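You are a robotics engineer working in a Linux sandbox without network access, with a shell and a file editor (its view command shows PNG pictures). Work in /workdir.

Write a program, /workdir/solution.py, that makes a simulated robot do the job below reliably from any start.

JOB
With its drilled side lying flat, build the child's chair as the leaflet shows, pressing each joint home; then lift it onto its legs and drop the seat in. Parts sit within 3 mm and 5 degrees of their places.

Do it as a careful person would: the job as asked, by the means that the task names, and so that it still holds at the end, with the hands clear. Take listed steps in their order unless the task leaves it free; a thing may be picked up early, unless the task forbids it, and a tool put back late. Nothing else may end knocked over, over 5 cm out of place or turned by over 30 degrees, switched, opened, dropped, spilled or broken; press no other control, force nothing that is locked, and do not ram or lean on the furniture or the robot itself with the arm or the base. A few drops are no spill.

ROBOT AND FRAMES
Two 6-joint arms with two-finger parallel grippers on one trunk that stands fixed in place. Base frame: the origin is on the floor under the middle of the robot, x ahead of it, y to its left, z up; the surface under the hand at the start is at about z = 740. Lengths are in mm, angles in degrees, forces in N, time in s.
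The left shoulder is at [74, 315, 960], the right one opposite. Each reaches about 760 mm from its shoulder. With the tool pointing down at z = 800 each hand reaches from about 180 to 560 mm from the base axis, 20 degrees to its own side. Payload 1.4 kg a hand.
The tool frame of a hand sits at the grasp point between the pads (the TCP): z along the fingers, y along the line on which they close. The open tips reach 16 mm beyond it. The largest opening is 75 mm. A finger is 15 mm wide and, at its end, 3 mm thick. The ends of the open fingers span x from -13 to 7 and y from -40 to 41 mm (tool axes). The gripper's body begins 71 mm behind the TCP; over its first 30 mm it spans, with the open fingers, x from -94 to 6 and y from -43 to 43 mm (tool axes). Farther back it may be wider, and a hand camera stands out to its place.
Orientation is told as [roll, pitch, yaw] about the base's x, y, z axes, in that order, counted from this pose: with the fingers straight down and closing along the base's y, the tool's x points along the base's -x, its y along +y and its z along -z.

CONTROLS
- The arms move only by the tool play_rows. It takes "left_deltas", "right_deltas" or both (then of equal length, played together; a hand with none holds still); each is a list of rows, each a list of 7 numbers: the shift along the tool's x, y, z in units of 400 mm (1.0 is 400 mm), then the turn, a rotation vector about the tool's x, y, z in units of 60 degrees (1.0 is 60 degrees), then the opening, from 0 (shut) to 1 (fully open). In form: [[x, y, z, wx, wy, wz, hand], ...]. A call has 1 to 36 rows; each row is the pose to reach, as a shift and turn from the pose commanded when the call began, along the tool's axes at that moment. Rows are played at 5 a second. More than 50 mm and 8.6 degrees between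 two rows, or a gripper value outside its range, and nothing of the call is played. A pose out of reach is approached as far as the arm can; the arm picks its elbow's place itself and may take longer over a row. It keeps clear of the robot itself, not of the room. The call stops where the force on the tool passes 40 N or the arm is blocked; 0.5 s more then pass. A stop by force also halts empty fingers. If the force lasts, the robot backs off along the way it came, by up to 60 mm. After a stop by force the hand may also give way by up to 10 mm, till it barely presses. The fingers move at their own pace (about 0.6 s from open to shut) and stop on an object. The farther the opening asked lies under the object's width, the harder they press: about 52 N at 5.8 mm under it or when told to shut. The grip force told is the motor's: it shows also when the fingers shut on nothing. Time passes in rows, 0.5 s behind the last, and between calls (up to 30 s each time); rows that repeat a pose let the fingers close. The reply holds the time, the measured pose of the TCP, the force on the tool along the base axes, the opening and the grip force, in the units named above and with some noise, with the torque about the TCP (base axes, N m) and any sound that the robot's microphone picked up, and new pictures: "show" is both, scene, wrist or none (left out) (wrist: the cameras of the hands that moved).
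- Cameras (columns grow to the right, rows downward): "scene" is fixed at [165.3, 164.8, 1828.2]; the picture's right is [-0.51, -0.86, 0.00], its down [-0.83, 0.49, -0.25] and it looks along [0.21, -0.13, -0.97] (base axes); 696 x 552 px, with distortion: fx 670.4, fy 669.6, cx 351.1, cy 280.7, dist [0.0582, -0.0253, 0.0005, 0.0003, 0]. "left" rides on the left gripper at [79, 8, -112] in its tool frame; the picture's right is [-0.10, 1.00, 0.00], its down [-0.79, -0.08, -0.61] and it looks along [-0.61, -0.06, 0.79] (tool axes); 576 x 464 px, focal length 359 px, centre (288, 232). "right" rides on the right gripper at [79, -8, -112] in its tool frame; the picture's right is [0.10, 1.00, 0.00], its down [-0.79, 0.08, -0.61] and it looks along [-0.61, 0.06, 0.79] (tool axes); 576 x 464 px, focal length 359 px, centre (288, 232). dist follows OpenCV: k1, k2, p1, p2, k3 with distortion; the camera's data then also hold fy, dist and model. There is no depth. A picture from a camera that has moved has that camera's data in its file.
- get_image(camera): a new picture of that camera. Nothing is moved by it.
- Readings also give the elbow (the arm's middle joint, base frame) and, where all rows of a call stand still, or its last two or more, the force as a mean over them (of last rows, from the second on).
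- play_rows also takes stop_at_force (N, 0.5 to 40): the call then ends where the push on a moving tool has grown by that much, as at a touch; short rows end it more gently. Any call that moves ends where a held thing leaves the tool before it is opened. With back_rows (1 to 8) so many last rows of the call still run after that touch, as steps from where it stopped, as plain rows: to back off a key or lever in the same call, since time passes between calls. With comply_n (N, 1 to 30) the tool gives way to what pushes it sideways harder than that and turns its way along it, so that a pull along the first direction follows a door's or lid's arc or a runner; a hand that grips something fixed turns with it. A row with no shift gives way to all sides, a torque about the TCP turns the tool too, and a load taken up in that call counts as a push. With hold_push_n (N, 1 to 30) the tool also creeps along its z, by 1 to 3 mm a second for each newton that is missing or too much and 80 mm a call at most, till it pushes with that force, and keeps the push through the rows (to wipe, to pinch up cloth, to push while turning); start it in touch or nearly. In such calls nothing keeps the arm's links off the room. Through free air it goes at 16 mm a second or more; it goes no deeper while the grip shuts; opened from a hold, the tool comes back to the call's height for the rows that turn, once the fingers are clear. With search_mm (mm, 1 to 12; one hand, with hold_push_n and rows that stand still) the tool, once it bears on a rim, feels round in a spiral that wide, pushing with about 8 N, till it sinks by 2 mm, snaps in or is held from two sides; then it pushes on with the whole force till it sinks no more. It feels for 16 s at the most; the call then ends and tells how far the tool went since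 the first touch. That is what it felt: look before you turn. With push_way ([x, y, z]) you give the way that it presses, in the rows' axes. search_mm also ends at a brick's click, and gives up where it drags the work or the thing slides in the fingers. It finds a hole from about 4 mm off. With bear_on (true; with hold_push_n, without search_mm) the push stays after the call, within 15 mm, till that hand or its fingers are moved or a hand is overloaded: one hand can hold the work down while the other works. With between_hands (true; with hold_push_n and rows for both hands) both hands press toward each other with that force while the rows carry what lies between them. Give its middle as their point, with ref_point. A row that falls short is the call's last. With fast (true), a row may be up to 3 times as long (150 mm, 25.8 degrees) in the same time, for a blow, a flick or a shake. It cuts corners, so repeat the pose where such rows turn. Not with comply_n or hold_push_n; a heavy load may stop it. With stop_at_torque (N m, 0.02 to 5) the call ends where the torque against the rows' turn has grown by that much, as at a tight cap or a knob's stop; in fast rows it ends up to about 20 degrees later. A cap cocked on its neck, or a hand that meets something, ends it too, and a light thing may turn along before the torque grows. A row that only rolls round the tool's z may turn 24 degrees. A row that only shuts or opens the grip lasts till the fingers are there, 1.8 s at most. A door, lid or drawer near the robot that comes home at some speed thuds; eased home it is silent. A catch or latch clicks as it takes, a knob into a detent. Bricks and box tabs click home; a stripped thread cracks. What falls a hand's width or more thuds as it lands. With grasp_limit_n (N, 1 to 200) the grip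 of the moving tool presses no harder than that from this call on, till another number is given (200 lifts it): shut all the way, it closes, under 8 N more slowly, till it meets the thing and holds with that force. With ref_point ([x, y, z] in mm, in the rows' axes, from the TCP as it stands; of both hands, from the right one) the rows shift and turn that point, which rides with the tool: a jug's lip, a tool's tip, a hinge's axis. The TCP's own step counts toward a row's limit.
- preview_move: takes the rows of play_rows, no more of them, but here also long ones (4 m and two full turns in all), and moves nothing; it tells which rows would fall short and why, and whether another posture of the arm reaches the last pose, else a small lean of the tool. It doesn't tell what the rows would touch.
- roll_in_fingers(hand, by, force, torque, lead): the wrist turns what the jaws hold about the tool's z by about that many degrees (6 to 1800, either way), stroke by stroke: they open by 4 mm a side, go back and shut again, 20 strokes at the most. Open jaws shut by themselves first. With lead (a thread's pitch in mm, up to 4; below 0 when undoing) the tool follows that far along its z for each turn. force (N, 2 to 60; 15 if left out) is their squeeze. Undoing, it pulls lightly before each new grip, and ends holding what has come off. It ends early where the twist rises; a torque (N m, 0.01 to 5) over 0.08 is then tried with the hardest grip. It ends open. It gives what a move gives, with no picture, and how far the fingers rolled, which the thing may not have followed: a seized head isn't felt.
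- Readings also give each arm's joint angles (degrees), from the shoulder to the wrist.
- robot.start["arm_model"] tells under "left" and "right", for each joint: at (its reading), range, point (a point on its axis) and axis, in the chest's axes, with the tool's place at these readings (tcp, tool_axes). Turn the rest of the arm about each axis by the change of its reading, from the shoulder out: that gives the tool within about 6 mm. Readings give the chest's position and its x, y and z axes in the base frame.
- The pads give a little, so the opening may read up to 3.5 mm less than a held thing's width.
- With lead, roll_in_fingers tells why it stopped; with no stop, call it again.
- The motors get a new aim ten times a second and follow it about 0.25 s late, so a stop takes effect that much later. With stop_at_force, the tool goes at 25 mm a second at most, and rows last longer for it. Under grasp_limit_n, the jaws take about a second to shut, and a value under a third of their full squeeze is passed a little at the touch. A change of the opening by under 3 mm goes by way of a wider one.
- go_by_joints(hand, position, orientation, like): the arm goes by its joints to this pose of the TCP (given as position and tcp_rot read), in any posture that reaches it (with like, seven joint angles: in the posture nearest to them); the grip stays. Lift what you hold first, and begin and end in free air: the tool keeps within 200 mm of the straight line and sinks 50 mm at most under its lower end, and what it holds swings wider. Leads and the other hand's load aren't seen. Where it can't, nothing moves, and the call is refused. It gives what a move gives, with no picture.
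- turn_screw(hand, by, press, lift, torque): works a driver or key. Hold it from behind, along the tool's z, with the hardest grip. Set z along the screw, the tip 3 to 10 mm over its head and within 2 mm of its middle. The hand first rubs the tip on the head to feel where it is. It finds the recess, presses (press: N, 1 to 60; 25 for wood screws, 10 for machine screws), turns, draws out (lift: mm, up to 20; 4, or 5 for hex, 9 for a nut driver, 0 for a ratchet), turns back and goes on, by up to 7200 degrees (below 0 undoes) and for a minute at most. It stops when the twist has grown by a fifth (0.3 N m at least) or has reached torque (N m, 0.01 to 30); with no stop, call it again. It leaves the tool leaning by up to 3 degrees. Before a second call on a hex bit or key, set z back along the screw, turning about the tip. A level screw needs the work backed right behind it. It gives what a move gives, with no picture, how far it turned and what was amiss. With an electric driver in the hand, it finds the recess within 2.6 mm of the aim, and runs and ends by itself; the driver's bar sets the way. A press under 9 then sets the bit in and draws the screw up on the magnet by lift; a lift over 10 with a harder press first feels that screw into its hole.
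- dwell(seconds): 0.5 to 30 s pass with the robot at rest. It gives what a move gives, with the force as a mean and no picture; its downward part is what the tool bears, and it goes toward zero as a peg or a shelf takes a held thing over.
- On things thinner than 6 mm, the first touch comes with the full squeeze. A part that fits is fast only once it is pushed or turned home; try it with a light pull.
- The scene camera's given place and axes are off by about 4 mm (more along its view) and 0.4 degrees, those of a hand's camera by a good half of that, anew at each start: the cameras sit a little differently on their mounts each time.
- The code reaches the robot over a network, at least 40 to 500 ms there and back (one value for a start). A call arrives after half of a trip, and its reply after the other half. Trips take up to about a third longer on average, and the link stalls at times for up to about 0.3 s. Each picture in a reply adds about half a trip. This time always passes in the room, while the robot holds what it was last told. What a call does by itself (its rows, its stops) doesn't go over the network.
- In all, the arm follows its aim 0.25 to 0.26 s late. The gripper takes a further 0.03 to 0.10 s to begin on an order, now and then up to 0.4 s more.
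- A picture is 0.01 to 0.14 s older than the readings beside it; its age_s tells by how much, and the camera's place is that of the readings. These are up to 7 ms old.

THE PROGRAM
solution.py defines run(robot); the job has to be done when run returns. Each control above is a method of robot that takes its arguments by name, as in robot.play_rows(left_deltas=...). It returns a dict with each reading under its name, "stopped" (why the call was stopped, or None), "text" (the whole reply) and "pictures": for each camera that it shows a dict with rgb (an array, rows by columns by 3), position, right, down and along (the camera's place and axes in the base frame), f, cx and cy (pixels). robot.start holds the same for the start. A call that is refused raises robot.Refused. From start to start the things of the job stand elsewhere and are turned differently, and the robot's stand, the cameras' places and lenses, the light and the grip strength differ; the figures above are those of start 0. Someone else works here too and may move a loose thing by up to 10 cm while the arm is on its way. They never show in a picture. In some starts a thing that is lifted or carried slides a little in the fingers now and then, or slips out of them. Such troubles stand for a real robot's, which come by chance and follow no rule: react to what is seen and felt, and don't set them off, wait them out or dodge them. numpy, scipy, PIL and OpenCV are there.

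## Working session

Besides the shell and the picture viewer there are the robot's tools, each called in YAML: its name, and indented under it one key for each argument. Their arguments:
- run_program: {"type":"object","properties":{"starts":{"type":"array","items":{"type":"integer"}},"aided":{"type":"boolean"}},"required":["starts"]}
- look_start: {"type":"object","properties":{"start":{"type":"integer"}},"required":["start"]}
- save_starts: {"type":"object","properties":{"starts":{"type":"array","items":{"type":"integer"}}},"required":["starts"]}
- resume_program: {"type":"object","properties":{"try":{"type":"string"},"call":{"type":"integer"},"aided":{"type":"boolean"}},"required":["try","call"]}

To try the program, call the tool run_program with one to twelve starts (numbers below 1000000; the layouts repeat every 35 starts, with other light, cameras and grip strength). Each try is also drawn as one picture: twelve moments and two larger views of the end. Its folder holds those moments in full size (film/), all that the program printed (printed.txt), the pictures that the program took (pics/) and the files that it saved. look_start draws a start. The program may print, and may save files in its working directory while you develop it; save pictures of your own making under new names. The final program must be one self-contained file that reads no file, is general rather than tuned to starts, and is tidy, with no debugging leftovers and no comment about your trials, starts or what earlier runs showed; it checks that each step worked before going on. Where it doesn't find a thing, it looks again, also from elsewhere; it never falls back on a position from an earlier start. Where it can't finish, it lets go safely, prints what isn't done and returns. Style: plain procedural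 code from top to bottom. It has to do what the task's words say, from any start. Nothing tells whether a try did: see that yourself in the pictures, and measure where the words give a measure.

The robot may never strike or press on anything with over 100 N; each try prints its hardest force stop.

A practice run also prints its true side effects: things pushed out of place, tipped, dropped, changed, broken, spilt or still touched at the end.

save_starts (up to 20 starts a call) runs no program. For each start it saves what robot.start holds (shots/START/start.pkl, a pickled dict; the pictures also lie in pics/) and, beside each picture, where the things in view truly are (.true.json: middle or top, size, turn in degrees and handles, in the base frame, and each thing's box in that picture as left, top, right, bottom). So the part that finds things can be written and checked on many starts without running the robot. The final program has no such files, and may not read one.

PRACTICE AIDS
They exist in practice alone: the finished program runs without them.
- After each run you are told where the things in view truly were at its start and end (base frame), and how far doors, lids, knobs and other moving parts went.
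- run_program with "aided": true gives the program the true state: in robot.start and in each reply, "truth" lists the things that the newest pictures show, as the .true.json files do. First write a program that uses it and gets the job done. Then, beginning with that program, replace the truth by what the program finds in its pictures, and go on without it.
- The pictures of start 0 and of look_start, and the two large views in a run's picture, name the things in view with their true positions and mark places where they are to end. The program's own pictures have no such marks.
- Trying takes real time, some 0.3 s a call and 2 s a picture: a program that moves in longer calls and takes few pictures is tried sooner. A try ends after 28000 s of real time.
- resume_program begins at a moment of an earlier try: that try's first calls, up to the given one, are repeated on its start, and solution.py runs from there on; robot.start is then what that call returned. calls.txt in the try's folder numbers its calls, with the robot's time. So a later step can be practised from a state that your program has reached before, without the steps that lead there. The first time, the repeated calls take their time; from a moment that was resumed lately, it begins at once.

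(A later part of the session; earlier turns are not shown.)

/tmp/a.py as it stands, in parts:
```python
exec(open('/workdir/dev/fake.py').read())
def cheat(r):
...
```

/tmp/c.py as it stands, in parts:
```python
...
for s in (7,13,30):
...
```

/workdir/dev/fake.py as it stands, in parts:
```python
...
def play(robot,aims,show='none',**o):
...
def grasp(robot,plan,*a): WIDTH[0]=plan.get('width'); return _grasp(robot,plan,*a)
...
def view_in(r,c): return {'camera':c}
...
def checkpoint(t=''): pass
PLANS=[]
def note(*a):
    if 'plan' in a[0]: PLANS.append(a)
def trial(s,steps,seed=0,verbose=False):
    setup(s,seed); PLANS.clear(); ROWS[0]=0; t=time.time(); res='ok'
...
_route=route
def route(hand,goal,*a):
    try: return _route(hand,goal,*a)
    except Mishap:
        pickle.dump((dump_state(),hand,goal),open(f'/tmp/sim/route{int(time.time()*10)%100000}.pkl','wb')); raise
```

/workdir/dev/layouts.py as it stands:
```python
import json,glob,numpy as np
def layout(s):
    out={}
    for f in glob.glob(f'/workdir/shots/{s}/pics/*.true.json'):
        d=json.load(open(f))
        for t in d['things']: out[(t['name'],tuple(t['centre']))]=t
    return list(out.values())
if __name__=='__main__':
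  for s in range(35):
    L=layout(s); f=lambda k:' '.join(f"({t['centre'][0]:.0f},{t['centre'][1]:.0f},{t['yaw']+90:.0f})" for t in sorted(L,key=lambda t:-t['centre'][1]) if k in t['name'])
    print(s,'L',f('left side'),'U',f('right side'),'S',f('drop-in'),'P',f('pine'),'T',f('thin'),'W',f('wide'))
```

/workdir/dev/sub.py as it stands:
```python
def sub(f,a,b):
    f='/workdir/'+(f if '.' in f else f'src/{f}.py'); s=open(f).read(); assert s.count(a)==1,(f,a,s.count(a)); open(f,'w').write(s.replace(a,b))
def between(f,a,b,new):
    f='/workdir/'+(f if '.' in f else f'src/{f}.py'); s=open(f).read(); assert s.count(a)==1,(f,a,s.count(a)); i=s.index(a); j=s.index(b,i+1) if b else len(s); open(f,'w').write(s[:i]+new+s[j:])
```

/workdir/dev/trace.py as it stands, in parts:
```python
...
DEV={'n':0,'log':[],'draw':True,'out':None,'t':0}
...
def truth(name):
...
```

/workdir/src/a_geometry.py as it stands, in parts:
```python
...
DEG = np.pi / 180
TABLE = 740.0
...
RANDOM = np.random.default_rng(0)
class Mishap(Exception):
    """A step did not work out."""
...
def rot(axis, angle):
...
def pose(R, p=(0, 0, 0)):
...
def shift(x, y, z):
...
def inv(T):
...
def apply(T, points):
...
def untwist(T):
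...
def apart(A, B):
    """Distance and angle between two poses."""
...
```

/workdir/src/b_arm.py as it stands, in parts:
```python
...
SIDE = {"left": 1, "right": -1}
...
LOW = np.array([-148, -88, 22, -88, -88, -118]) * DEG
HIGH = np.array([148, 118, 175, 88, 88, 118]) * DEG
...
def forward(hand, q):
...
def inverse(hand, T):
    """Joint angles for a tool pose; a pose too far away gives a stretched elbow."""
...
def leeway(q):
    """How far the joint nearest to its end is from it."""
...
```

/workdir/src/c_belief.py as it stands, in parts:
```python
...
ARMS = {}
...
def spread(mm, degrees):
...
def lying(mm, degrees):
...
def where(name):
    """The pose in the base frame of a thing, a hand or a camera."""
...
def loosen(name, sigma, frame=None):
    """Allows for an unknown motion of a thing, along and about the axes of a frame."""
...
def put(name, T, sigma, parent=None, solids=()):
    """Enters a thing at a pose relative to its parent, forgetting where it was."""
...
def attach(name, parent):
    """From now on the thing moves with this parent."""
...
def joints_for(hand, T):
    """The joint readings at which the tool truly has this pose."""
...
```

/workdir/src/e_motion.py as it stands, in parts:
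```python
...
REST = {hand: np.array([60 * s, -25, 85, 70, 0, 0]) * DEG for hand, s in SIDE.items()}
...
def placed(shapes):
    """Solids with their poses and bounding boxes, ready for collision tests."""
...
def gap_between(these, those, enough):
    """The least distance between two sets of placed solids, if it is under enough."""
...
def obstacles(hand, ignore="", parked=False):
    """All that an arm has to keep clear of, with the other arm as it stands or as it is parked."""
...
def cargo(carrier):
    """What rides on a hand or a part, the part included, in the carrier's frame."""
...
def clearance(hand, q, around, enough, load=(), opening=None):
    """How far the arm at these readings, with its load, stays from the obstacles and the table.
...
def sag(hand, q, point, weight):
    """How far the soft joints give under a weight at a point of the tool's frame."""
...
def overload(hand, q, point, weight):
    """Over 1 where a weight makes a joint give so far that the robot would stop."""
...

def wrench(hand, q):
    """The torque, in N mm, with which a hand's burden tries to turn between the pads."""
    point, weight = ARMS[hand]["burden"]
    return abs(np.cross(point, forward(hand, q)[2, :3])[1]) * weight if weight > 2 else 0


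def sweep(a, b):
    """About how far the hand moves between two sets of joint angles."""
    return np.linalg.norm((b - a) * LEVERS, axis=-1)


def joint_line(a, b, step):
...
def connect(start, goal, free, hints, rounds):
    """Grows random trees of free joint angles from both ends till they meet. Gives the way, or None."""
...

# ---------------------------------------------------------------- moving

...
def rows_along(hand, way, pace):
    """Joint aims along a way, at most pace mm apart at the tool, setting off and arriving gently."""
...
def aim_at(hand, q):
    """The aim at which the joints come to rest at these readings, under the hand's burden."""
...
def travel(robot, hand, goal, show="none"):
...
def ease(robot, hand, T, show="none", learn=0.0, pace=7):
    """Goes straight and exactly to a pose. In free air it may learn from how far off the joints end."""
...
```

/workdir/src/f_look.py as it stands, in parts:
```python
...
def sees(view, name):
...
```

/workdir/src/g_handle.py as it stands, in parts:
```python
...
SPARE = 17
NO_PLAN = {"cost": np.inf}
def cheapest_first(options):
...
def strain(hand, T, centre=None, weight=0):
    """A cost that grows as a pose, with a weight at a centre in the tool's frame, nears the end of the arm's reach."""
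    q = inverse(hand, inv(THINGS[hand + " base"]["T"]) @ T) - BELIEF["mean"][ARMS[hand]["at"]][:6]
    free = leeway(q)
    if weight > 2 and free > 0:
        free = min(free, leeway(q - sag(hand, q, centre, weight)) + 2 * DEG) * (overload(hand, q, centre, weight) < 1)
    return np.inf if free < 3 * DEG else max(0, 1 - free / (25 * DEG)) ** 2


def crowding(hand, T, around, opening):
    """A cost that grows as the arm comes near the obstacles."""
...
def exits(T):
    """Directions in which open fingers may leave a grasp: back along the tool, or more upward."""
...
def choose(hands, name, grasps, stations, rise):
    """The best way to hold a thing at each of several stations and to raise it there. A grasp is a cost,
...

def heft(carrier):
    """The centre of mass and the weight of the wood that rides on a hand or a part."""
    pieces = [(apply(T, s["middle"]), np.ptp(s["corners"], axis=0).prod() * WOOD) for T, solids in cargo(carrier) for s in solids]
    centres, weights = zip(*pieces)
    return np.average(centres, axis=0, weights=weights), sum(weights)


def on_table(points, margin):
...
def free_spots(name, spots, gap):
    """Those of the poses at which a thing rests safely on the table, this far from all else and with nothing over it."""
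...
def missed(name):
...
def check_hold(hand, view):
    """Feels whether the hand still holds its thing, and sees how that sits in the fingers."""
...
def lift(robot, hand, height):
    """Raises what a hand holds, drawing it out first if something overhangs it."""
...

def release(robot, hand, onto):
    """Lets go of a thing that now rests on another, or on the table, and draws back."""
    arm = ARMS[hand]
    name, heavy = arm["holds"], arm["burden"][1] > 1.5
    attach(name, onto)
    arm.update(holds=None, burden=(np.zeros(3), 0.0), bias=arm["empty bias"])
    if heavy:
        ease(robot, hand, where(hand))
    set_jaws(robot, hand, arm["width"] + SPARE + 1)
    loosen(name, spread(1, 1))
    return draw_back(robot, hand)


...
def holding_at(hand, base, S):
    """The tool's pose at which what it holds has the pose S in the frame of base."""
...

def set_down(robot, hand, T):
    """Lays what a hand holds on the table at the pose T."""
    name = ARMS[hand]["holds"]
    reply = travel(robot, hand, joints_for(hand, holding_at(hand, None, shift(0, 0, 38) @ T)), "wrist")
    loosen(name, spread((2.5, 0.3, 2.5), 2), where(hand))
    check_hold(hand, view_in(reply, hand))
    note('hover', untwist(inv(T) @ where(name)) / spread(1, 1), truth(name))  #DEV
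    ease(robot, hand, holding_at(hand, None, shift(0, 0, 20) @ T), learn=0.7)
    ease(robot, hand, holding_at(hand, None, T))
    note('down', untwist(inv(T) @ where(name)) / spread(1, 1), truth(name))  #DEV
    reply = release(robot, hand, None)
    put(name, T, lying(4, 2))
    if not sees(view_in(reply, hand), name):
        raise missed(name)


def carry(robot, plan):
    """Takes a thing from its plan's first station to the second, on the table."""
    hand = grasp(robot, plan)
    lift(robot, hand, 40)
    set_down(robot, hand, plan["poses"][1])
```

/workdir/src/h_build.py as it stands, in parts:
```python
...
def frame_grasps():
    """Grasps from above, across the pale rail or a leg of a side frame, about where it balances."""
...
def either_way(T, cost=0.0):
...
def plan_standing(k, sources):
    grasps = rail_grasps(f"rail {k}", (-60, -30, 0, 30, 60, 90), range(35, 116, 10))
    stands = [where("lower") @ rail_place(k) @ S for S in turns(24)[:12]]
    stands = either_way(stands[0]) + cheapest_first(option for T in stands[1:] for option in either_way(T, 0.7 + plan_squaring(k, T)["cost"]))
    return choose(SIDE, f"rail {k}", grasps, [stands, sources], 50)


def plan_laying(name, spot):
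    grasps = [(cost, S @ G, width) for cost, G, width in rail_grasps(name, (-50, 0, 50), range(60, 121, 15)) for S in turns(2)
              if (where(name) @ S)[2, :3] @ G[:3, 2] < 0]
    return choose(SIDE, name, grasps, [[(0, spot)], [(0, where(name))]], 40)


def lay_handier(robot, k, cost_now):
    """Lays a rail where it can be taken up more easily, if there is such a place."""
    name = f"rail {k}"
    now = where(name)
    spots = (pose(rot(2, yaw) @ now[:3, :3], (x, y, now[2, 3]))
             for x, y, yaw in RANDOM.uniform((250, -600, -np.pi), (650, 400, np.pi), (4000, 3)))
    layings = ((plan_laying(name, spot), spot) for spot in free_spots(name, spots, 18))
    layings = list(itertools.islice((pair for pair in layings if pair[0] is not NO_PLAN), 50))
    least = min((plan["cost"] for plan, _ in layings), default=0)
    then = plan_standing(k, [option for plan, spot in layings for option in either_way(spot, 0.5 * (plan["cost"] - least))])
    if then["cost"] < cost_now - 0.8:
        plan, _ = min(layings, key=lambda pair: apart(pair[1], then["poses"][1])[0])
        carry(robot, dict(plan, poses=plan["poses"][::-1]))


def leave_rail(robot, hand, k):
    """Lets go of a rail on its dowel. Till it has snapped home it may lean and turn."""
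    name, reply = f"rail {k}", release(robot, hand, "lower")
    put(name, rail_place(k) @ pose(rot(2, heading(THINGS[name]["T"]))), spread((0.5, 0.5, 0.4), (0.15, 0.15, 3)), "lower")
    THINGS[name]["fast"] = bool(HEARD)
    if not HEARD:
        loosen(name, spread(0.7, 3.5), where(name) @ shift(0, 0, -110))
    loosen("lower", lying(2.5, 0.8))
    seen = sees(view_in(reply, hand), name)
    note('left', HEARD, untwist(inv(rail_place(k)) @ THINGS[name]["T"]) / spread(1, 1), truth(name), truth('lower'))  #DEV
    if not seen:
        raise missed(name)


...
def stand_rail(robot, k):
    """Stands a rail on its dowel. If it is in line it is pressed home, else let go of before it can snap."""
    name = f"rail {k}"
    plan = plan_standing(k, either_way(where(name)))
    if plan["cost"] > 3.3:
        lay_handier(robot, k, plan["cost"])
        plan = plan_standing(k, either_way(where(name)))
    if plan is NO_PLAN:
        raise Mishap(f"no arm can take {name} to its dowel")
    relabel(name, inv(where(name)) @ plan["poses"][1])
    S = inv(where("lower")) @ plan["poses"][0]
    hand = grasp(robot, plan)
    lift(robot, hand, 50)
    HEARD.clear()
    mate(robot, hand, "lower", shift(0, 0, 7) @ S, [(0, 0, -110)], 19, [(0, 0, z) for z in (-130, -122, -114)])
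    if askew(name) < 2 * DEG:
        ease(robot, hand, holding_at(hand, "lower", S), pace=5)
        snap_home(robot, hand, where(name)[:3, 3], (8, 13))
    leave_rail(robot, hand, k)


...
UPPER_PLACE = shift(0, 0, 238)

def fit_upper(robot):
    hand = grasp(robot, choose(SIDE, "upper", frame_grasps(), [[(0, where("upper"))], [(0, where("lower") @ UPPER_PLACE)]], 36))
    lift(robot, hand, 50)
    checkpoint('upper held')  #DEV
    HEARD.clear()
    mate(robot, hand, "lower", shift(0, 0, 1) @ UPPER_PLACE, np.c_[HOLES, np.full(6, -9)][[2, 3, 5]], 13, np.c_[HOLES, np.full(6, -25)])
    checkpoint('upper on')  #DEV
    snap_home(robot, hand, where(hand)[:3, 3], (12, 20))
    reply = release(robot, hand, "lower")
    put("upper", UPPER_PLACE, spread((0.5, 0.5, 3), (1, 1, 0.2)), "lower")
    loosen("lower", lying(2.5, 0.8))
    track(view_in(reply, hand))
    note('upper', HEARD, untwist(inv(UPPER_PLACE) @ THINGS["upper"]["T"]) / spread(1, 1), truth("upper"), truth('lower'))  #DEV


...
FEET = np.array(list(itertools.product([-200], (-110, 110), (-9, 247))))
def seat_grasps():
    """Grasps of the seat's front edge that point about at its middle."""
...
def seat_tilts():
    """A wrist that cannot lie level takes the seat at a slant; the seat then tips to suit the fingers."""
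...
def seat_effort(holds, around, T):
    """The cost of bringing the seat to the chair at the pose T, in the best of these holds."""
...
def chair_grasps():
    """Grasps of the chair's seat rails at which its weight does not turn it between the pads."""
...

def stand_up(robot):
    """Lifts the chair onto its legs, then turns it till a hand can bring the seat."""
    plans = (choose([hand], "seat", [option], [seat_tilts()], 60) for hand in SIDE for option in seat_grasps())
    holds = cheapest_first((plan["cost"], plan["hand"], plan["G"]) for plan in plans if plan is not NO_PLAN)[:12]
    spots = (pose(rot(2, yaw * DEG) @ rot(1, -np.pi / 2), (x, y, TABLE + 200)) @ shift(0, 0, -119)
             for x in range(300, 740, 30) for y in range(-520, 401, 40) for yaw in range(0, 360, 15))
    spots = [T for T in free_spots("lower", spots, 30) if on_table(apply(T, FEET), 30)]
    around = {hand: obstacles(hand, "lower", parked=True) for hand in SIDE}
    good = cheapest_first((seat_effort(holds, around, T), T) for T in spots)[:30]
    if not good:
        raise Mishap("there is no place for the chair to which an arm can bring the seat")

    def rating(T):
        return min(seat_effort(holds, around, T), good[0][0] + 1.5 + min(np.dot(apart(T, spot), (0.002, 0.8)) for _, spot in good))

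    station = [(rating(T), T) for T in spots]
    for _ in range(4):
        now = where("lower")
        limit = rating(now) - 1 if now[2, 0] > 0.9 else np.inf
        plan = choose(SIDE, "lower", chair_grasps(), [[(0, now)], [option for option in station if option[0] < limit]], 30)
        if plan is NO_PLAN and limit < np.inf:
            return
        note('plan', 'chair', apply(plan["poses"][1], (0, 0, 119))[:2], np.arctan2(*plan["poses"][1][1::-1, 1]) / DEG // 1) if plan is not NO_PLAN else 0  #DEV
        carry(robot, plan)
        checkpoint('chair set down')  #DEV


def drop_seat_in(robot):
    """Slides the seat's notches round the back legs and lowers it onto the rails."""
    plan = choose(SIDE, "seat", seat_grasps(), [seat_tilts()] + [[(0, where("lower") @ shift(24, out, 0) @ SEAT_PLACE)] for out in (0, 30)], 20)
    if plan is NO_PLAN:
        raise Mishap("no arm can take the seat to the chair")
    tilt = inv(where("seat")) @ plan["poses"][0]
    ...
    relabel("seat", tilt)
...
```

```bash
cd /workdir; python3 /tmp/c.py end; python3 dev/layouts.py | cut -c1-100
```

```text
7 0.0 -100.0 [417. -89.] 3.0 [376.5 164.5]
[417. -89.]
   left [-28.  -31.6   8.7] [-0.  -0.6 -0.8] [0.  0.  0.3] inf 0.0 [-46.9  40.6  50.7  53.4  23.8  31.3]
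   left [-28.  -30.3   7.4] [-0.  -0.8 -0.6] [0 0 0] inf inf [-44.7  31.2  71.1  33.6  30.4  28.8]
   left [-28.  -16.6   8.7] [-0.  -0.6 -0.8] [0. 0. 0.] inf 0.0 [-45.7  37.   56.5  51.5  24.5  32.4]
   left [-28.  -15.3   7.4] [-0.  -0.8 -0.6] [0 0 0] inf 0.0860446058340614 [-43.4  28.6  75.   33.   31.3  29.9]
   left [-28.   -3.    9.7] [-0.  -0.5 -0.9] [0.  0.2 inf] 0.7752006041225322 0.0 [-46.8  46.7  36.   70.8  18.2  34.6]
   left [-28.   -1.6   8.7] [-0.  -0.6 -0.8] [0 0 0] inf 0.0 [-44.4  33.8  61.6  50.2  25.1  33.6]
   left [-28.   -0.3   7.4] [-0.  -0.8 -0.6] [0 0 0] inf 0.0 [-42.   26.1  78.5  32.6  32.1  31.1]
   left [-65.7  96.   10.8] [ 0.2  0.  -1. ] [0.  0.6 inf] 0.6075929351939281 0.009405849961480334 [-44.5  34.5  53.9  82.1  -8.1 -48.7]
   left [-67.4  96.   10.4] [ 0.3  0.  -0.9] [0.  0.1 0.5] inf 0.009317319600962545 [-47.9  26.2  67.2  71.  -16.1 -50.7]
   left [-69.   96.    9.7] [ 0.5  0.  -0.9] [0.1 0.  0.1] inf 0.009320802065800493 [-51.5  19.4  78.5  60.8 -24.8 -52.1]
   left [-70.4  96.    8.7] [ 0.6  0.  -0.8] [0.6 0.  0. ] inf 0.009324047259436873 [-55.2  14.   88.7  50.8 -33.9 -52.6]
   right [-28.  -39.7  10.8] [ 0.   0.2 -1. ] [0.  0.6 inf] inf 0.0 [ 29.2  22.3  71.7  82.7 -10.7 -62. ]
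   right [-28.  -41.4  10.4] [ 0.   0.3 -0.9] [0.  0.3 inf] inf 0.0 [ 24.8  18.1  77.7  77.6 -20.3 -65.5]
   right [-28.  -43.    9.7] [ 0.   0.5 -0.9] [0.  0.2 0.6] inf 0.0 [ 20.1  14.9  83.3  73.2 -30.3 -69. ]
   right [-28.  -44.4   8.7] [ 0.   0.6 -0.8] [0.  0.1 0.4] inf 0.0 [ 15.4  12.9  88.5  69.5 -40.7 -72.5]
   right [-28.  -45.7   7.4] [ 0.   0.8 -0.6] [0.  0.  0.2] inf 0.0 [ 11.   12.1  93.2  66.5 -51.1 -76.3]
   right [-28.  -24.7  10.8] [ 0.   0.2 -1. ] [0.3 0.6 inf] inf 0.0 [ 31.2  24.   69.3  83.1 -10.6 -60. ]
   right [-28.  -26.4  10.4] [ 0.   0.3 -0.9] [0.  0.3 inf] inf 0.0 [ 26.9  19.3  76.2  77.3 -20.  -63.3]
   right [-28.  -28.    9.7] [ 0.   0.5 -0.9] [0.  0.1 0.5] inf 0.0 [ 22.4  15.6  82.5  72.2 -29.9 -66.5]
   right [-28.  -29.4   8.7] [ 0.   0.6 -0.8] [0.  0.  0.3] inf 0.0 [ 17.8  13.1  88.3  67.6 -40.2 -69.5]
   right [-28.  -30.7   7.4] [ 0.   0.8 -0.6] [0.  0.  0.1] inf 0.0 [ 13.5  11.8  93.7  63.5 -50.7 -72.6]
   right [-28.  -11.4  10.4] [ 0.   0.3 -0.9] [0.  0.3 inf] inf 0.0 [ 29.   20.6  74.4  77.1 -19.7 -61.1]
   right [-28.  -13.    9.7] [ 0.   0.5 -0.9] [0.  0.1 0.5] inf 0.0 [ 24.6  16.5  81.4  71.2 -29.5 -64. ]
   right [-28.  -14.4   8.7] [ 0.   0.6 -0.8] [0.  0.  0.2] inf 0.0 [ 20.2  13.6  87.9  65.8 -39.7 -66.6]
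   right [-28.  -15.7   7.4] [ 0.   0.8 -0.6] [0.  0.  0.1] inf 0.0 [ 15.9  11.7  93.9  60.6 -50.1 -69. ]
   right [-64. -96.  11.] [ 0.  0. -1.] [0.  0.8 inf] inf 0.009918992708195348 [18.5 19.2 77.1 84.8 -1.7 17. ]
   right [-65.7 -96.   10.8] [ 0.2  0.  -1. ] [0.  0.2 0.6] inf 0.009910180450508043 [20.   9.5 88.6 73.5  1.2 18.2]
   right [-67.4 -96.   10.4] [ 0.3  0.  -0.9] [0.  0.  0.1] inf 0.009894938746322829 [21.7  0.2 99.6 62.3  4.6 19.1]
   right [-69.  -96.    9.7] [ 0.5  0.  -0.9] [0 0 0] inf 0.0095006844438 [ 23.8  -8.7 110.4  51.    8.5  19.7]
   right [-70.4 -96.    8.7] [ 0.6  0.  -0.8] [0 0 0] inf 0.009313124095527626 [ 26.3 -17.  121.   39.5  13.   19.7]
   right [-71.7 -96.    7.4] [ 0.8  0.  -0.6] [0 0 0] inf 0.00931272318492689 [ 29.1 -24.7 131.4  27.4  18.   18.9]
13 0.0 -50.0 [420. -55.] -4.0 [374.  216.3]
[420. -55.]
   left [-28.  -33.    9.7] [-0.  -0.5 -0.9] [0.  0.5 inf] 0.7751998818958569 0.0 [-45.4  48.8  33.2  80.4  22.4  47.3]
   left [-28.  -31.6   8.7] [-0.  -0.6 -0.8] [0.  0.  0.1] inf 0.0 [-42.6  36.4  58.1  61.1  30.5  46.6]
   left [-28.  -30.3   7.4] [-0.  -0.8 -0.6] [0 0 0] inf inf [-39.9  29.2  74.3  44.8  38.7  44.4]
   left [-28.  -18.    9.7] [-0.  -0.5 -0.9] [0.  0.3 inf] 0.7752000128060516 0.0 [-44.   44.2  41.5  77.3  22.9  48.7]
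   left [-28.  -16.6   8.7] [-0.  -0.6 -0.8] [0.  0.  0.1] inf 0.0 [-41.1  34.   62.   60.5  31.2  48.1]
   left [-28.  -15.3   7.4] [-0.  -0.8 -0.6] [0. 0. 0.] inf 0.08604261480501858 [-38.3  27.3  76.9  45.2  39.6  46.1]
   left [-28.   -3.    9.7] [-0.  -0.5 -0.9] [0.  0.2 inf] 0.775199878777364 0.0 [-42.6  40.6  47.6  75.3  23.4  50.1]
   left [-28.   -1.6   8.7] [-0.  -0.6 -0.8] [0.  0.  0.1] inf 0.0 [-39.6  31.8  65.3  60.2  31.9  49.8]
   left [-28.   -0.3   7.4] [-0.  -0.8 -0.6] [0. 0. 0.] inf 0.0 [-36.6  25.6  79.2  45.7  40.5  47.9]
   left [-70.4 -96.    8.7] [ 0.6  0.  -0.8] [0.  0.5 inf] inf 0.009259196799361689 [-64.2  52.1  30.1  78.9 -33.6 -50.5]
   left [-71.7 -96.    7.4] [ 0.8  0.  -0.6] [0.1 0.  0.1] inf 0.009251200100339167 [-67.1  41.2  54.1  60.1 -42.8 -48.9]
   left [-65.7  96.   10.8] [ 0.2  0.  -1. ] [0.  0.6 inf] 0.607473831653074 0.009314622298729062 [-38.7  29.9  62.6  82.8  -5.3 -31.5]
   left [-67.4  96.   10.4] [ 0.3  0.  -0.9] [0.  0.1 0.4] inf 0.009321482667543828 [-41.5  20.6  76.5  70.3 -11.7 -32.9]
   left [-69.   96.    9.7] [ 0.5  0.  -0.9] [0.2 0.  0. ] inf 0.00927252556850161 [-44.5  12.7  88.8  58.3 -18.7 -33.7]
   left [-70.4  96.    8.7] [ 0.6  0.  -0.8] [0.7 0.  0. ] inf 0.00926489681657573 [-47.8   6.  100.2  46.2 -26.2 -33.5]
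   right [-28.  -41.4  10.4] [ 0.   0.3 -0.9] [0.  0.  0.3] inf 0.0 [ 28.4  21.4  74.7  68.4 -15.1 -50.7]
   right [-28.  -43.    9.7] [ 0.   0.5 -0.9] [0.  0.  0.1] inf 0.0 [ 24.4  15.9  83.6  60.3 -24.3 -52.7]
   right [-28.  -44.4   8.7] [ 0.   0.6 -0.8] [0 0 0] inf 0.0 [ 20.1  11.6  92.   52.3 -34.  -54.1]
   right [-28.  -45.7   7.4] [ 0.   0.8 -0.6] [0 0 0] inf 0.0 [ 16.    8.4  99.9  44.  -44.1 -54.7]
   right [-28.  -26.4  10.4] [ 0.   0.3 -0.9] [0.7 0.1 0.4] inf 0.0 [ 30.3  23.4  71.9  68.6 -14.7 -48.8]
   right [-28.  -28.    9.7] [ 0.   0.5 -0.9] [0. 0. 0.] inf 0.0 [ 26.4  17.4  81.7  59.7 -23.7 -50.6]
   right [-28.  -29.4   8.7] [ 0.   0.6 -0.8] [0 0 0] inf 0.0 [ 22.3  12.7  90.7  51.  -33.3 -51.7]
   right [-28.  -30.7   7.4] [ 0.   0.8 -0.6] [0 0 0] inf 0.0 [ 18.3   9.1  99.3  41.7 -43.1 -51.7]
   right [-28.  -13.    9.7] [ 0.   0.5 -0.9] [0. 0. 0.] inf 0.0 [ 28.3  19.1  79.6  59.4 -23.2 -48.5]
   right [-28.  -14.4   8.7] [ 0.   0.6 -0.8] [0 0 0] inf 0.0 [ 24.4  14.   89.3  49.8 -32.5 -49.3]
   right [-28.  -15.7   7.4] [ 0.   0.8 -0.6] [0 0 0] inf 0.0 [ 20.6  10.   98.4  39.7 -42.1 -48.9]
   right [-64. -96.  11.] [ 0.  0. -1.] [0.  0.4 inf] inf 0.009582175146657506 [22.6 21.6 75.  79.3  1.4 31.9]
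   right [-65.7 -96.   10.8] [ 0.2  0.  -1. ] [0.  0.1 0.3] inf 0.00956007270371832 [25.2 12.7 85.6 69.   6.5 34. ]
   right [-67.4 -96.   10.4] [ 0.3  0.  -0.9] [0. 0. 0.] inf 0.009320705648264852 [28.1  4.4 95.8 58.8 12.4 35.8]
   right [-69.  -96.    9.7] [ 0.5  0.  -0.9] [0 0 0] inf 0.009271866648736325 [ 31.6  -3.2 105.7  48.8  19.1  37. ]
   right [-70.4 -96.    8.7] [ 0.6  0.  -0.8] [0 0 0] inf 0.00926271283436023 [ 35.5 -10.1 115.4  38.4  26.5  37.4]
   right [-71.7 -96.    7.4] [ 0.8  0.  -0.6] [0 0 0] inf 0.009252757487490658 [ 39.7 -16.1 124.9  27.2  34.5  36.7]
30 0.0 -150.0 [ 370. -132.] 0.0 [351.  112.2]
[ 416. -132.]
   left [-28.  -30.3   7.4] [-0.  -0.8 -0.6] [0. 0. 0.] inf inf [-48.2  40.5  57.7  42.9  32.4  29.4]
   left [-28.  -16.6   8.7] [-0.  -0.6 -0.8] [0.  0.2 inf] inf 0.0 [-49.2  49.9  35.8  64.7  26.5  33. ]
   left [-28.  -15.3   7.4] [-0.  -0.8 -0.6] [0 0 0] inf 0.086068443164087 [-47.   37.3  62.8  41.5  33.2  30.4]
   left [-28.   -1.6   8.7] [-0.  -0.6 -0.8] [ 0.  0. inf] inf 0.0 [-48.   44.9  44.7  61.3  27.2  34.1]
   left [-28.   -0.3   7.4] [-0.  -0.8 -0.6] [0 0 0] inf 0.0 [-45.8  34.5  67.3  40.5  34.   31.5]
   left [-67.4  96.   10.4] [ 0.3  0.  -0.9] [0.  0.5 inf] inf 0.009305753097695607 [-51.2  35.8  53.7  80.1 -14.  -49.9]
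   left [-69.   96.    9.7] [ 0.5  0.  -0.9] [0.2 0.  0.4] inf 0.00930619398420486 [-54.5  27.8  68.2  68.1 -22.5 -51. ]
   left [-70.4  96.    8.7] [ 0.6  0.  -0.8] [0.6 0.  0. ] inf 0.00930676694115299 [-58.   21.6  80.1  56.7 -31.5 -51.2]
   right [-28.  -39.7  10.8] [ 0.   0.2 -1. ] [0.  0.5 inf] inf 0.0 [ 23.9  18.2  77.9  80.7  -7.4 -68.5]
   right [-28.  -41.4  10.4] [ 0.   0.3 -0.9] [0.  0.3 inf] inf 0.0 [ 19.1  14.7  82.7  76.8 -17.2 -72.5]
   right [-28.  -43.    9.7] [ 0.   0.5 -0.9] [0.  0.2 0.6] inf 0.0 [ 14.1  12.3  87.1  73.7 -27.3 -76.6]
   right [-28.  -44.4   8.7] [ 0.   0.6 -0.8] [0.  0.1 0.5] inf 0.0 [  9.1  11.   91.2  71.4 -37.7 -81. ]
   right [-28.  -45.7   7.4] [ 0.   0.8 -0.6] [0.  0.1 0.4] inf 0.0 [  4.5  11.1  94.8  70.2 -48.1 -86. ]
   right [-28.  -24.7  10.8] [ 0.   0.2 -1. ] [0.  0.5 inf] inf 0.0 [ 26.1  19.6  76.1  80.8  -7.3 -66.3]
   right [-28.  -26.4  10.4] [ 0.   0.3 -0.9] [0.  0.3 inf] inf 0.0 [ 21.4  15.7  81.5  76.3 -16.9 -70.1]
   right [-28.  -28.    9.7] [ 0.   0.5 -0.9] [0.  0.1 0.5] inf 0.0 [ 16.6  12.8  86.6  72.4 -27.  -73.8]
   right [-28.  -29.4   8.7] [ 0.   0.6 -0.8] [0.  0.1 0.3] inf 0.0 [ 11.7  11.   91.3  69.2 -37.4 -77.7]
   right [-28.  -30.7   7.4] [ 0.   0.8 -0.6] [0.  0.  0.2] inf 0.0 [  7.1  10.6  95.5  67.  -47.8 -82. ]
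   right [-28.   -9.7  10.8] [ 0.   0.2 -1. ] [0.  0.5 inf] inf 0.0 [ 28.2  21.2  74.   81.   -7.1 -64.2]
   right [-28.  -11.4  10.4] [ 0.   0.3 -0.9] [0.  0.3 0.8] inf 0.0 [ 23.7  16.8  80.1  75.8 -16.6 -67.7]
   right [-28.  -13.    9.7] [ 0.   0.5 -0.9] [0.  0.1 0.5] inf 0.0 [ 18.9  13.4  85.9  71.2 -26.6 -71.2]
   right [-28.  -14.4   8.7] [ 0.   0.6 -0.8] [0.  0.  0.3] inf 0.0 [ 14.2  11.2  91.2  67.2 -36.9 -74.6]
   right [-28.  -15.7   7.4] [ 0.   0.8 -0.6] [0.  0.  0.1] inf 0.0 [  9.6  10.2  96.1  63.8 -47.4 -78.1]
   right [-64. -96.  11.] [ 0.  0. -1.] [0.  0.6 inf] inf 0.00998890566176063 [12.5 16.  81.9 82.9  1.8  9.8]
   right [-65.7 -96.   10.8] [ 0.2  0.  -1. ] [0.  0.1 0.5] inf 0.009978933795996583 [13.7  6.4 92.6 72.1  4.1 10.8]
   right [-67.4 -96.   10.4] [ 0.3  0.  -0.9] [0.  0.  0.1] inf 0.009990444797400489 [ 15.2  -3.  103.1  61.4   6.8  11.6]
   right [-69.  -96.    9.7] [ 0.5  0.  -0.9] [0 0 0] inf 0.009456200463191778 [ 17.  -12.1 113.5  50.5  10.   12.1]
   right [-70.4 -96.    8.7] [ 0.6  0.  -0.8] [0 0 0] inf 0.009325256631413772 [ 19.1 -20.8 123.7  39.5  13.7  12.2]
   right [-71.7 -96.    7.4] [ 0.8  0.  -0.6] [0 0 0] inf 0.009326242410845679 [ 21.7 -29.1 134.   28.   17.9  11.7]
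   right [-69.   96.    9.7] [ 0.5  0.  -0.9] [0.2 0.  0. ] inf 0.009323902966325527 [47.9 13.1 87.2 59.3 23.5 41.1]
   right [-70.4  96.    8.7] [ 0.6  0.  -0.8] [0 0 0] inf 0.009325943232636412 [51.6  7.1 97.6 48.4 31.9 41.3]
   right [-71.7  96.    7.4] [ 0.8  0.  -0.6] [0 0 0] inf 0.009327445551953396 [ 55.4   2.2 107.6  36.7  40.7  40.2]
0 L (422,3,3) U  S (575,-280,0) P (303,-159,-3) (302,-206,3) T  W 
1 L (400,-78,-1) U  S (575,-380,0) P (335,-237,-6) (310,-303,5) T  W 
2 L (413,25,1) U  S (575,-280,0) P (383,-125,-1) (309,-175,6) T  W 
3 L (510,-42,-5) U  S (675,-330,0) P (414,-204,0) (418,-255,-3) T  W 
4 L (447,-108,-3) U  S (625,-380,0) P (369,-257,3) (376,-304,3) T (370,-354,-1) (368,-403,0) W (342,
5 L (383,-93,6) U  S (575,-380,0) P (314,-254,0) (301,-298,-4) T  W 
6 L (479,-2,1) U  S (675,-280,0) P (414,-154,0) (411,-199,5) T  W 
7 L (417,-89,3) U  S (575,-380,0) P (333,-262,2) (315,-312,0) T  W 
8 L (441,-137,-7) U  S (625,-430,0) P (343,-305,0) (359,-365,-1) T  W 
9 L (468,-54,4) U  S (625,-330,0) P (364,-204,0) (373,-262,2) T  W 
10 L (475,-116,1) U  S (675,-430,0) P (400,-281,-10) (419,-349,-2) T  W 
11 L (375,37,0) U  S (575,-230,0) P (278,-109,1) (319,-161,-1) T  W 
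12 L (479,-42,-6) U  S (675,-330,0) P (405,-213,-1) (396,-268,0) T  W 
13 L (420,-55,-4) U  S (575,-330,0) P (314,-204,0) (334,-245,0) T  W 
14 L (400,-83,6) U  S (575,-380,0) P (289,-257,4) (314,-303,0) T  W 
15 L (519,-75,1) U  S (675,-380,0) P (424,-239,-8) (434,-307,-6) T  W 
16 L (492,56,-2) U  S (675,-230,0) P (416,-108,-1) (414,-153,0) T  W 
17 L (497,-55,4) U  S (675,-330,0) P (414,-204,0) (428,-258,5) T  W 
18 L (498,26,-3) U  S (675,-280,0) P (403,-137,-8) (421,-213,2) T  W 
19 L (480,10,2) U  S (675,-280,0) P (414,-143,0) (431,-187,-4) T  W 
20 L (413,-30,2) U  S (575,-330,0) P (295,-201,2) (283,-256,-1) T  W 
21 L (405,70,1) U  S (575,-230,0) P (313,-76,0) (276,-145,-1) T  W 
22 L (422,-29,-3) U  S (575,-330,0) P (333,-197,1) (311,-259,-3) T  W 
23 L (477,-28,5) U  S (675,-330,0) P (399,-182,1) (434,-236,4) T  W 
24 L (373,-1,184) U  S (575,-280,0) P (315,-164,-3) (288,-209,-3) T  W 
25 L (449,-52,-4) U  S (625,-330,0) P (354,-201,0) (331,-246,3) T  W 
26 L (483,-32,1) U  S (625,-330,0) P (373,-179,3) (383,-256,3) T  W 
27 L (420,-55,-3) U  S (575,-330,0) P (319,-204,1) (309,-252,3) T  W 
28 L (499,10,5) U  S (675,-280,0) P (427,-159,-5) (414,-203,0) T  W 
29 L (419,19,5) U  S (575,-280,0) P (315,-158,-1) (298,-210,3) T  W 
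30 L (370,-132,0) U  S (575,-430,0) P (305,-288,4) (333,-342,4) T  W 
31 L (494,-159,1) U  S (675,-430,0) P (418,-310,5) (414,-353,0) T  W 
32 L (456,8,-6) U  S (625,-280,0) P (383,-155,0) (333,-193,0) T  W 
33 L (378,25,-2) U  S (575,-280,0) P (304,-140,-12) (332,-210,-1) T  W 
34 L (417,-138,1) U  S (625,-430,0) P (340,-298,11) (377,-360,-3) T  W 
```

```bash
cd /workdir; cat > /tmp/p.py <<'E'
import sys; sys.path.insert(0,'/workdir/dev')
from sub import *
between('e_motion','def wrench(','def sweep(','''def wrench(hand, q, point, weight):
    """The torque, in N mm, with which a weight tries to turn between the pads."""
    return abs(np.cross(point, forward(hand, q)[2, :3])[1]) * weight if weight > 2 else 0


''')
between('e_motion','def route(','# ---------------------------------------------------------------- moving','''def find_way(hand, start, goal, around, load, burden, opening):
    """Joint angles to pass through, so that an arm and its load get to the goal without touching; or None."""
    ends = [(q, clearance(hand, q, around, 30, load, opening)) for q in (start, goal)]
    if ends[1][1] < 0:
        return None
    most_wrench = max(100, wrench(hand, start, *burden), wrench(hand, goal, *burden)) + 50

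    def free(q):
        need = min([margin] + [room - 2 + margin / 200 * sweep(q, end) for end, room in ends])
        return (wrench(hand, q, *burden) < most_wrench and overload(hand, q, *burden) < 1.06
                and (need <= 0 or clearance(hand, q, around, max(need, 8), load, opening) >= need))

    hints = [inverse(hand, shift(0, 0, height) @ forward(hand, q)) for height in (50, 120, 220) for q in (start, goal)]
    for margin, rounds in ((28, 250), (20, 500), (14, 1500)):
        way = connect(start, goal, free, [goal, start] + hints + [REST[hand]] * 2, rounds)
        if way:
            corners = [0]
            while corners[-1] < len(way) - 1:
                i = corners[-1]
                leaps = np.unique(np.geomspace(1, len(way) - 1 - i, 9).round().astype(int))[::-1]
                corners.append(next(i + n for n in leaps if n == 1 or all(map(free, RANDOM.permutation(joint_line(way[i], way[i + n], 20))))))
            return [way[i] for i in corners[1:]]
    return None


def route(hand, goal):
    arm = ARMS[hand]
    way = find_way(hand, np.clip(arm["q"], LOW, HIGH), goal, obstacles(hand), cargo(hand), arm["burden"], max(arm["gap"], arm["opening"]))
    if way is None:
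        raise Mishap(f"the {hand} arm finds no free way")
    return way


''')
sub('g_handle','''def heft(carrier):''','''def choose_with_way(name, grasps, stations, rise):
    """The best plan for a bulky thing in which there is also a free way from its first station to its last."""
    for _ in range(8):
        plan = choose(SIDE, name, grasps, stations, rise)
        if plan is NO_PLAN:
            break
        hand, G, (centre, weight) = plan["hand"], plan["G"], heft(name)
        start, goal = (joints_for(hand, shift(0, 0, 40) @ plan["poses"][k] @ G) for k in (0, -1))
        if find_way(hand, start, goal, obstacles(hand, name, parked=True), [(inv(G) @ S, solids) for S, solids in cargo(name)],
                    (apply(inv(G), centre), weight), plan["width"]):
            return plan
        note('no way', 'plan', hand, float(plan['cost']), G[:3, 2], G[:3, 3], start / DEG, goal / DEG)  #DEV
        grasps = [option for option in grasps if option[1] is not G]
    return NO_PLAN


def heft(carrier):''')
between('h_build','def lay_handier(','def leave_rail(','')
sub('g_handle','''    set_down(robot, hand, plan["poses"][1])
''','''    set_down(robot, hand, plan["poses"][1])


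def lay_handier(robot, name, spots, plan_laying, plan_from):
    """Lays a thing at the one of these spots from which it is best taken further, if that is a real gain."""
    layings = (plan_laying(name, spot) for spot in spots)
    layings = list(itertools.islice((plan for plan in layings if plan is not NO_PLAN), 50))
    least = min((plan["cost"] for plan in layings), default=0)
    then = plan_from([(0.5 * (plan["cost"] - least), plan["poses"][0]) for plan in layings])
    if then["cost"] < plan_from([(0, where(name))])["cost"] - 0.8:
        plan = min(layings, key=lambda plan: apart(plan["poses"][0], then["poses"][1])[0])
        carry(robot, dict(plan, poses=plan["poses"][::-1]))
''')
sub('h_build','''    return choose(SIDE, f"rail {k}", grasps, [stands, sources], 50)''','''    return choose(SIDE, f"rail {k}", grasps, [stands, [option for cost, T in sources for option in either_way(T, cost)]], 50)''')
sub('h_build','def plan_laying(name, spot):','def plan_rail_laying(name, spot):')
sub('h_build','''    plan = plan_standing(k, either_way(where(name)))
    if plan["cost"] > 3.3:
        lay_handier(robot, k, plan["cost"])
        plan = plan_standing(k, either_way(where(name)))
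''','''    now = where(name)
    plan = plan_standing(k, [(0, now)])
    if plan["cost"] > 3.3:
        spots = (pose(rot(2, yaw) @ now[:3, :3], (x, y, now[2, 3]))
                 for x, y, yaw in RANDOM.uniform((250, -600, -np.pi), (650, 400, np.pi), (4000, 3)))
        lay_handier(robot, name, free_spots(name, spots, 18), plan_rail_laying, lambda sources: plan_standing(k, sources))
        plan = plan_standing(k, [(0, where(name))])
''')
sub('h_build','''def fit_upper(robot):
    hand = grasp(robot, choose(SIDE, "upper", frame_grasps(), [[(0, where("upper"))], [(0, where("lower") @ UPPER_PLACE)]], 36))
''','''def plan_upper(sources):
    return choose(SIDE, "upper", frame_grasps(), [[(0, where("lower") @ UPPER_PLACE)], sources], 36)


def plan_frame_laying(name, spot):
    return choose(SIDE, name, frame_grasps(), [[(0, spot)], [(0, where(name))]], 40)


def fit_upper(robot):
    now = where("upper")
    if plan_upper([(0, now)])["cost"] > 3:
        spots = (shift(x, y, 0) @ now @ pose(rot(2, yaw)) for x, y, yaw in RANDOM.normal(size=(4000, 3)) * (80, 80, 0.5))
        lay_handier(robot, "upper", free_spots("upper", spots, 15), plan_frame_laying, plan_upper)
    hand = grasp(robot, plan_upper([(0, where("upper"))]))
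''')
sub('h_build','''        plan = choose(SIDE, "lower", chair_grasps(), [[(0, now)], [option for option in station if option[0] < limit]], 30)''',
'''        plan = choose_with_way("lower", chair_grasps(), [[(0, now)], [option for option in station if option[0] < limit]], 30)''')
sub('dev/fake.py',"if 'plan' in a[0]: PLANS.append(a)","if 'plan' in a[0]: PLANS.append(a)\n    if a[0]=='no way': PLANS.append(('','x')+a[2:])")
E
python3 /tmp/p.py; cat > /tmp/all.sh <<'E'
#!/bin/bash
# all.sh mode layouts...
m=$1; shift; a=(); b=(); i=0; for s in "$@"; do if ((i%2)); then b+=($s); else a+=($s); fi; i=$((i+1)); done
python3 /tmp/a.py $m ${a[@]} > /tmp/o1.txt 2>&1 & python3 /tmp/a.py $m ${b[@]} > /tmp/o2.txt 2>&1; wait; cat /tmp/o1.txt /tmp/o2.txt | sed -E 's/ j[LR]0\.[0-9]//g'
E
chmod +x /tmp/all.sh; /tmp/all.sh end 0 2 6 7 13 30 8 11 15 16 17 18 19 20 21 22
```

```text
0 [392.  19.] FAIL stand_up [] the right arm finds no free way 49s sim 192 lL1.0 uL1.1 xR3.4 xR3.8 c180.0 lR4.1
   chair [540.  40.] 45
6 [624. 124.] ok 26s sim 321 lR1.0 uL1.2 xR1.9 c135.0 lL2.0 sR1.3
   chair [480. 280.] 90
13 [480. 399.] ok 29s sim 369 uL1.0 uR1.0 xR3.9 c75.0 lL5.3 c180.0 lL1.4 sR1.2
   chair [ 480. -120.] 300
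8 [ 540. -223.] FAIL drop_seat_in [] no arm can take the seat to the chair 18s sim 226 lR1.0 uR1.4 c30.0 lR6.4
   chair [600.   0.] 90
15 [600. 119.] ok 15s sim 311 lR1.1 uL1.5 c180.0 lL1.0 sR0.9
   chair [600.  40.] 90
17 [600. 159.] ok 21s sim 323 lR1.0 uR1.5 c180.0 lL1.3 sR1.0
   chair [540.  40.] 45
19 [624. 124.] ok 16s sim 319 lR1.1 uL1.1 c135.0 lL2.2 sR1.4
21 [380.  70.] FAIL stand_up [] no arm gets at the part 20s sim 183 lR1.2 uL1.3 xR3.0
2 [392.  25.] FAIL stand_up [] no arm gets at the part 36s sim 186 lL1.0 uL1.1 xR3.7 xR3.7
   chair [480. 240.] 90
7 [480. 359.] ok 30s sim 347 uL1.3 uR1.4 xR4.3 c75.0 lL4.7 c180.0 lL1.5 sR1.0
   chair [480. 200.] 180
30 [361. 200.] ok 25s sim 437 lR1.0 uL1.5 uR1.4 c75.0 lL4.6 c135.0 lL3.8 c-91.0 lL1.2 sR1.0
11 [375.  37.] FAIL stand_up [] no arm gets at the part 20s sim 146 uL1.1 xR2.9 xR3.3
   chair [540.  80.] 45
16 [624. 164.] ok 18s sim 305 lL1.1 uL1.4 c135.0 lL1.6 sR1.4
   chair [540.  40.] 45
18 [624. 124.] ok 14s sim 316 lL1.3 uL1.1 c135.0 lL1.5 sR1.4
   chair [480. 280.] 90
20 [480. 399.] ok 16s sim 312 uL1.3 xR4.2 c75.0 lL5.7 c180.0 lL1.1 sR1.1
22 [422. -29.] FAIL stand_up [] no arm gets at the part 14s sim 136 uL1.7 xR4.0
```

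```bash
cd /workdir; cat > /tmp/p.py <<'E'
import sys; sys.path.insert(0,'/workdir/dev')
from sub import *
sub('g_handle','''    if weight > 2 and free > 0:
        free = min(free, leeway(q - sag(hand, q, centre, weight)) + 2 * DEG) * (overload(hand, q, centre, weight) < 1)
''','''    if weight > 2 and free > 0:
        if overload(hand, q, centre, weight) > 1 or wrench(hand, q, centre, weight) > 200:
            return np.inf
        free = min(free, leeway(q - sag(hand, q, centre, weight)) + 2 * DEG)
''')
between('g_handle','def choose_with_way(','def heft(','''def has_way(plan):
    """Whether the arm has a free way from a plan's first station to its second with the thing in its hand."""
    name, hand, G = plan["name"], plan["hand"], plan["G"]
    centre, weight = heft(name)
    start, goal = (joints_for(hand, shift(0, 0, 38) @ T @ G) for T in plan["poses"][:2])
    note('way?', 'plan', hand, float(plan['cost']), G[:3, 2], G[:3, 3], start / DEG, goal / DEG)  #DEV
    return bool(find_way(hand, start, goal, obstacles(hand, name, parked=True), [(inv(G) @ S, solids) for S, solids in cargo(name)],
                         (apply(inv(G), centre), weight), plan["width"]))


''')
between('g_handle','def set_down(','def lay_handier(','''def set_down(robot, hand, *poses):
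    """Lays what a hand holds on the table at the first pose, and tips it on through any further ones."""
    arm, name = ARMS[hand], ARMS[hand]["holds"]
    reply = travel(robot, hand, joints_for(hand, holding_at(hand, None, shift(0, 0, 38) @ poses[0])), "wrist")
    loosen(name, spread((2.5, 0.3, 2.5), 2), where(hand))
    check_hold(hand, view_in(reply, hand))
    note('hover', untwist(inv(poses[0]) @ where(name)) / spread(1, 1), truth(name))  #DEV
    ease(robot, hand, holding_at(hand, None, shift(0, 0, 20) @ poses[0]), learn=0.7)
    ease(robot, hand, holding_at(hand, None, poses[0]))
    note('down', untwist(inv(poses[0]) @ where(name)) / spread(1, 1), truth(name))  #DEV
    if poses[1:]:
        unburden(robot, hand)
        play(robot, {hand: rows_along(hand, [arm["aim"]] + [aim_at(hand, joints_for(hand, holding_at(hand, None, T))) for T in poses], 10)})
        note('tipped', untwist(inv(poses[-1]) @ where(name)) / spread(1, 1), truth(name), arm['force'])  #DEV
    if np.dot(apart(where(name), poses[-1]), (1, 150)) > 45:
        raise Mishap(f"{name} does not come down on the table")
    reply = release(robot, hand, None)
    put(name, poses[-1], lying(4, 2))
    if not sees(view_in(reply, hand), name):
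        raise missed(name)


def carry(robot, plan):
    """Takes a thing from its plan's first station to the further ones, on the table."""
    hand = grasp(robot, plan)
    lift(robot, hand, 40)
    set_down(robot, hand, *plan["poses"][1:])


''')
sub('g_handle','''def release(robot, hand, onto):
    """Lets go of a thing that now rests on another, or on the table, and draws back."""
    arm = ARMS[hand]
    name, heavy = arm["holds"], arm["burden"][1] > 1.5
    attach(name, onto)
    arm.update(holds=None, burden=(np.zeros(3), 0.0), bias=arm["empty bias"])
    if heavy:
        ease(robot, hand, where(hand))
''','''def unburden(robot, hand):
    """Leaves the weight of what a hand holds to that on which it has come to rest."""
    arm = ARMS[hand]
    heavy = arm["burden"][1] > 1.5
    arm.update(burden=(np.zeros(3), 0.0), bias=arm["empty bias"])
    if heavy:
        ease(robot, hand, where(hand))


def release(robot, hand, onto):
    """Lets go of a thing that now rests on another, or on the table, and draws back."""
    arm, name = ARMS[hand], ARMS[hand]["holds"]
    attach(name, onto)
    arm["holds"] = None
    unburden(robot, hand)
''')
between('h_build','def stand_up(','def drop_seat_in(','''def tipped(T, degrees):
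    """The chair that stands at the pose T, tipped over the feet of its drilled side."""
    return T @ pose(rot(1, degrees * DEG), (-200, 0, -9)) @ shift(200, 0, 9)


def plan_chair_move(hand, option, station, tips):
    """A plan to stand the chair at one of a station's poses. A wrist cannot hold it out level, so it
    may touch down tipped by one of these angles and be righted on its feet."""
    G, (centre, weight), start = option[1], heft("lower"), [(0, where("lower"))]
    if choose([hand], "lower", [option], [start], 30) is NO_PLAN:
        return NO_PLAN
    around, load, landings = obstacles(hand, "lower", parked=True), cargo("lower"), []
    for cost, T in cheapest_first((cost + strain(hand, T @ G), T) for cost, T in station):
        tip = next((tip for tip in tips if strain(hand, shift(0, 0, 30) @ tipped(T, tip) @ G, apply(inv(G), centre), weight) < 1), None)
        if tip is None or all(strain(hand, shift(*way * 50) @ T @ G) > 1 for way in exits(T @ G)[:2]):
            continue
        poses = [tipped(T, angle) for angle in range(tip, -1, -10)]
        if all(gap_between(placed([(P @ S, solids) for S, solids in load]), around, 25) >= 25 for P in poses):
            cost += max(crowding(hand, P @ G, around, option[2] + SPARE) for P in poses)
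            landings += [(cost, poses)] * (cost < np.inf)
        if len(landings) == 6:
            break
    plan = choose([hand], "lower", [option], [start, [(cost, poses[0]) for cost, poses in landings]], 30)
    if plan is not NO_PLAN:
        plan["poses"][1:] = next(poses for _, poses in landings if poses[0] is plan["poses"][1])
    return plan


def stand_up(robot):
    """Lifts the chair onto its legs, then turns it till a hand can bring the seat."""
    plans = (choose([hand], "seat", [option], [seat_tilts()], 60) for hand in SIDE for option in seat_grasps())
    holds = cheapest_first((plan["cost"], plan["hand"], plan["G"]) for plan in plans if plan is not NO_PLAN)[:12]
    spots = (pose(rot(2, yaw * DEG) @ rot(1, -np.pi / 2), (x, y, TABLE + 200)) @ shift(0, 0, -119)
             for x in range(300, 740, 30) for y in range(-520, 401, 40) for yaw in range(0, 360, 15))
    spots = [T for T in free_spots("lower", spots, 30) if on_table(apply(T, FEET), 30)]
    around = {hand: obstacles(hand, "lower", parked=True) for hand in SIDE}
    good = cheapest_first((seat_effort(holds, around, T), T) for T in spots)[:30]
    if not good:
        raise Mishap("there is no place for the chair to which an arm can bring the seat")

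    def rating(T):
        return min(seat_effort(holds, around, T), good[0][0] + 1.5 + min(np.dot(apart(T, spot), (0.002, 0.8)) for _, spot in good))

    station = [(rating(T), T) for T in spots]
    for _ in range(4):
        stands = where("lower")[2, 0] > 0.9
        limit, tips = (rating(where("lower")) - 1, [0]) if stands else (np.inf, [30, 40, 50, 60])
        better = [option for option in station if option[0] < limit]
        plans = (plan_chair_move(hand, option, better, tips) for hand in SIDE for option in chair_grasps())
        plan = next((plan for _, plan in cheapest_first((plan["cost"], plan) for plan in plans)[:8] if has_way(plan)), NO_PLAN)
        if plan is NO_PLAN and stands:
            return
        note('plan', 'chair', apply(plan["poses"][-1], (0, 0, 119))[:2], np.arctan2(*plan["poses"][-1][1::-1, 1]) / DEG // 1, len(plan["poses"])) if plan is not NO_PLAN else 0  #DEV
        carry(robot, plan)
        checkpoint('chair set down')  #DEV


''')
sub('h_build',"landings += [(cost, poses)] * (cost < np.inf)","landings = cheapest_first(landings + [(cost, poses)])")
sub('dev/fake.py',"a[0]=='no way'","a[0]=='way?'")
E
python3 /tmp/p.py; /tmp/all.sh end 0 2 6 7 13 30 8 11 15 16 17 18 19 20 21 22 32 3
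```

```text
0 [392.  19.] FAIL stand_up [] no arm gets at the part 20s sim 176 lL1.0 uL1.1
6 [404. -10.] FAIL stand_up [] no arm gets at the part 27s sim 182 lR1.0 uL1.2
13 [420. -55.] FAIL stand_up [] no arm gets at the part 30s sim 191 uL1.0 uR1.0
8 [ 380. -137.] FAIL stand_up [] no arm gets at the part 24s sim 178 lR1.0 uR1.4
15 [428. -83.] FAIL stand_up [] no arm gets at the part 20s sim 175 lR1.1 uL1.5
17 [428. -63.] FAIL stand_up [] no arm gets at the part 34s sim 180 lR1.0 uR1.5
19 [404.   2.] FAIL stand_up [] no arm gets at the part 25s sim 185 lR1.1 uL1.1
21 [380.  70.] FAIL stand_up [] no arm gets at the part 17s sim 183 lR1.2 uL1.3
32 [404. -16.] FAIL stand_up [] no arm gets at the part 26s sim 178 lR1.0 uL1.1
2 [392.  25.] FAIL stand_up [] no arm gets at the part 15s sim 186 lL1.0 uL1.1
7 [417. -89.] FAIL stand_up [] no arm gets at the part 27s sim 177 uL1.3 uR1.5
30 [ 416. -132.] FAIL stand_up [] no arm gets at the part 39s sim 215 lR1.0 uR1.5 uR1.6
11 [375.  37.] FAIL stand_up [] no arm gets at the part 14s sim 145 uL1.1
16 [392.  40.] FAIL stand_up [] no arm gets at the part 29s sim 176 lL1.1 uL1.4
18 [392.  26.] FAIL stand_up [] no arm gets at the part 21s sim 184 lL1.3 uL1.1
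20 [413. -30.] FAIL stand_up [] no arm gets at the part 16s sim 144 uL1.3
22 [422. -29.] FAIL stand_up [] no arm gets at the part 15s sim 140 uL1.7
3 [416. -58.] FAIL stand_up [] no arm gets at the part 31s sim 176 lR1.1 uL1.5
```

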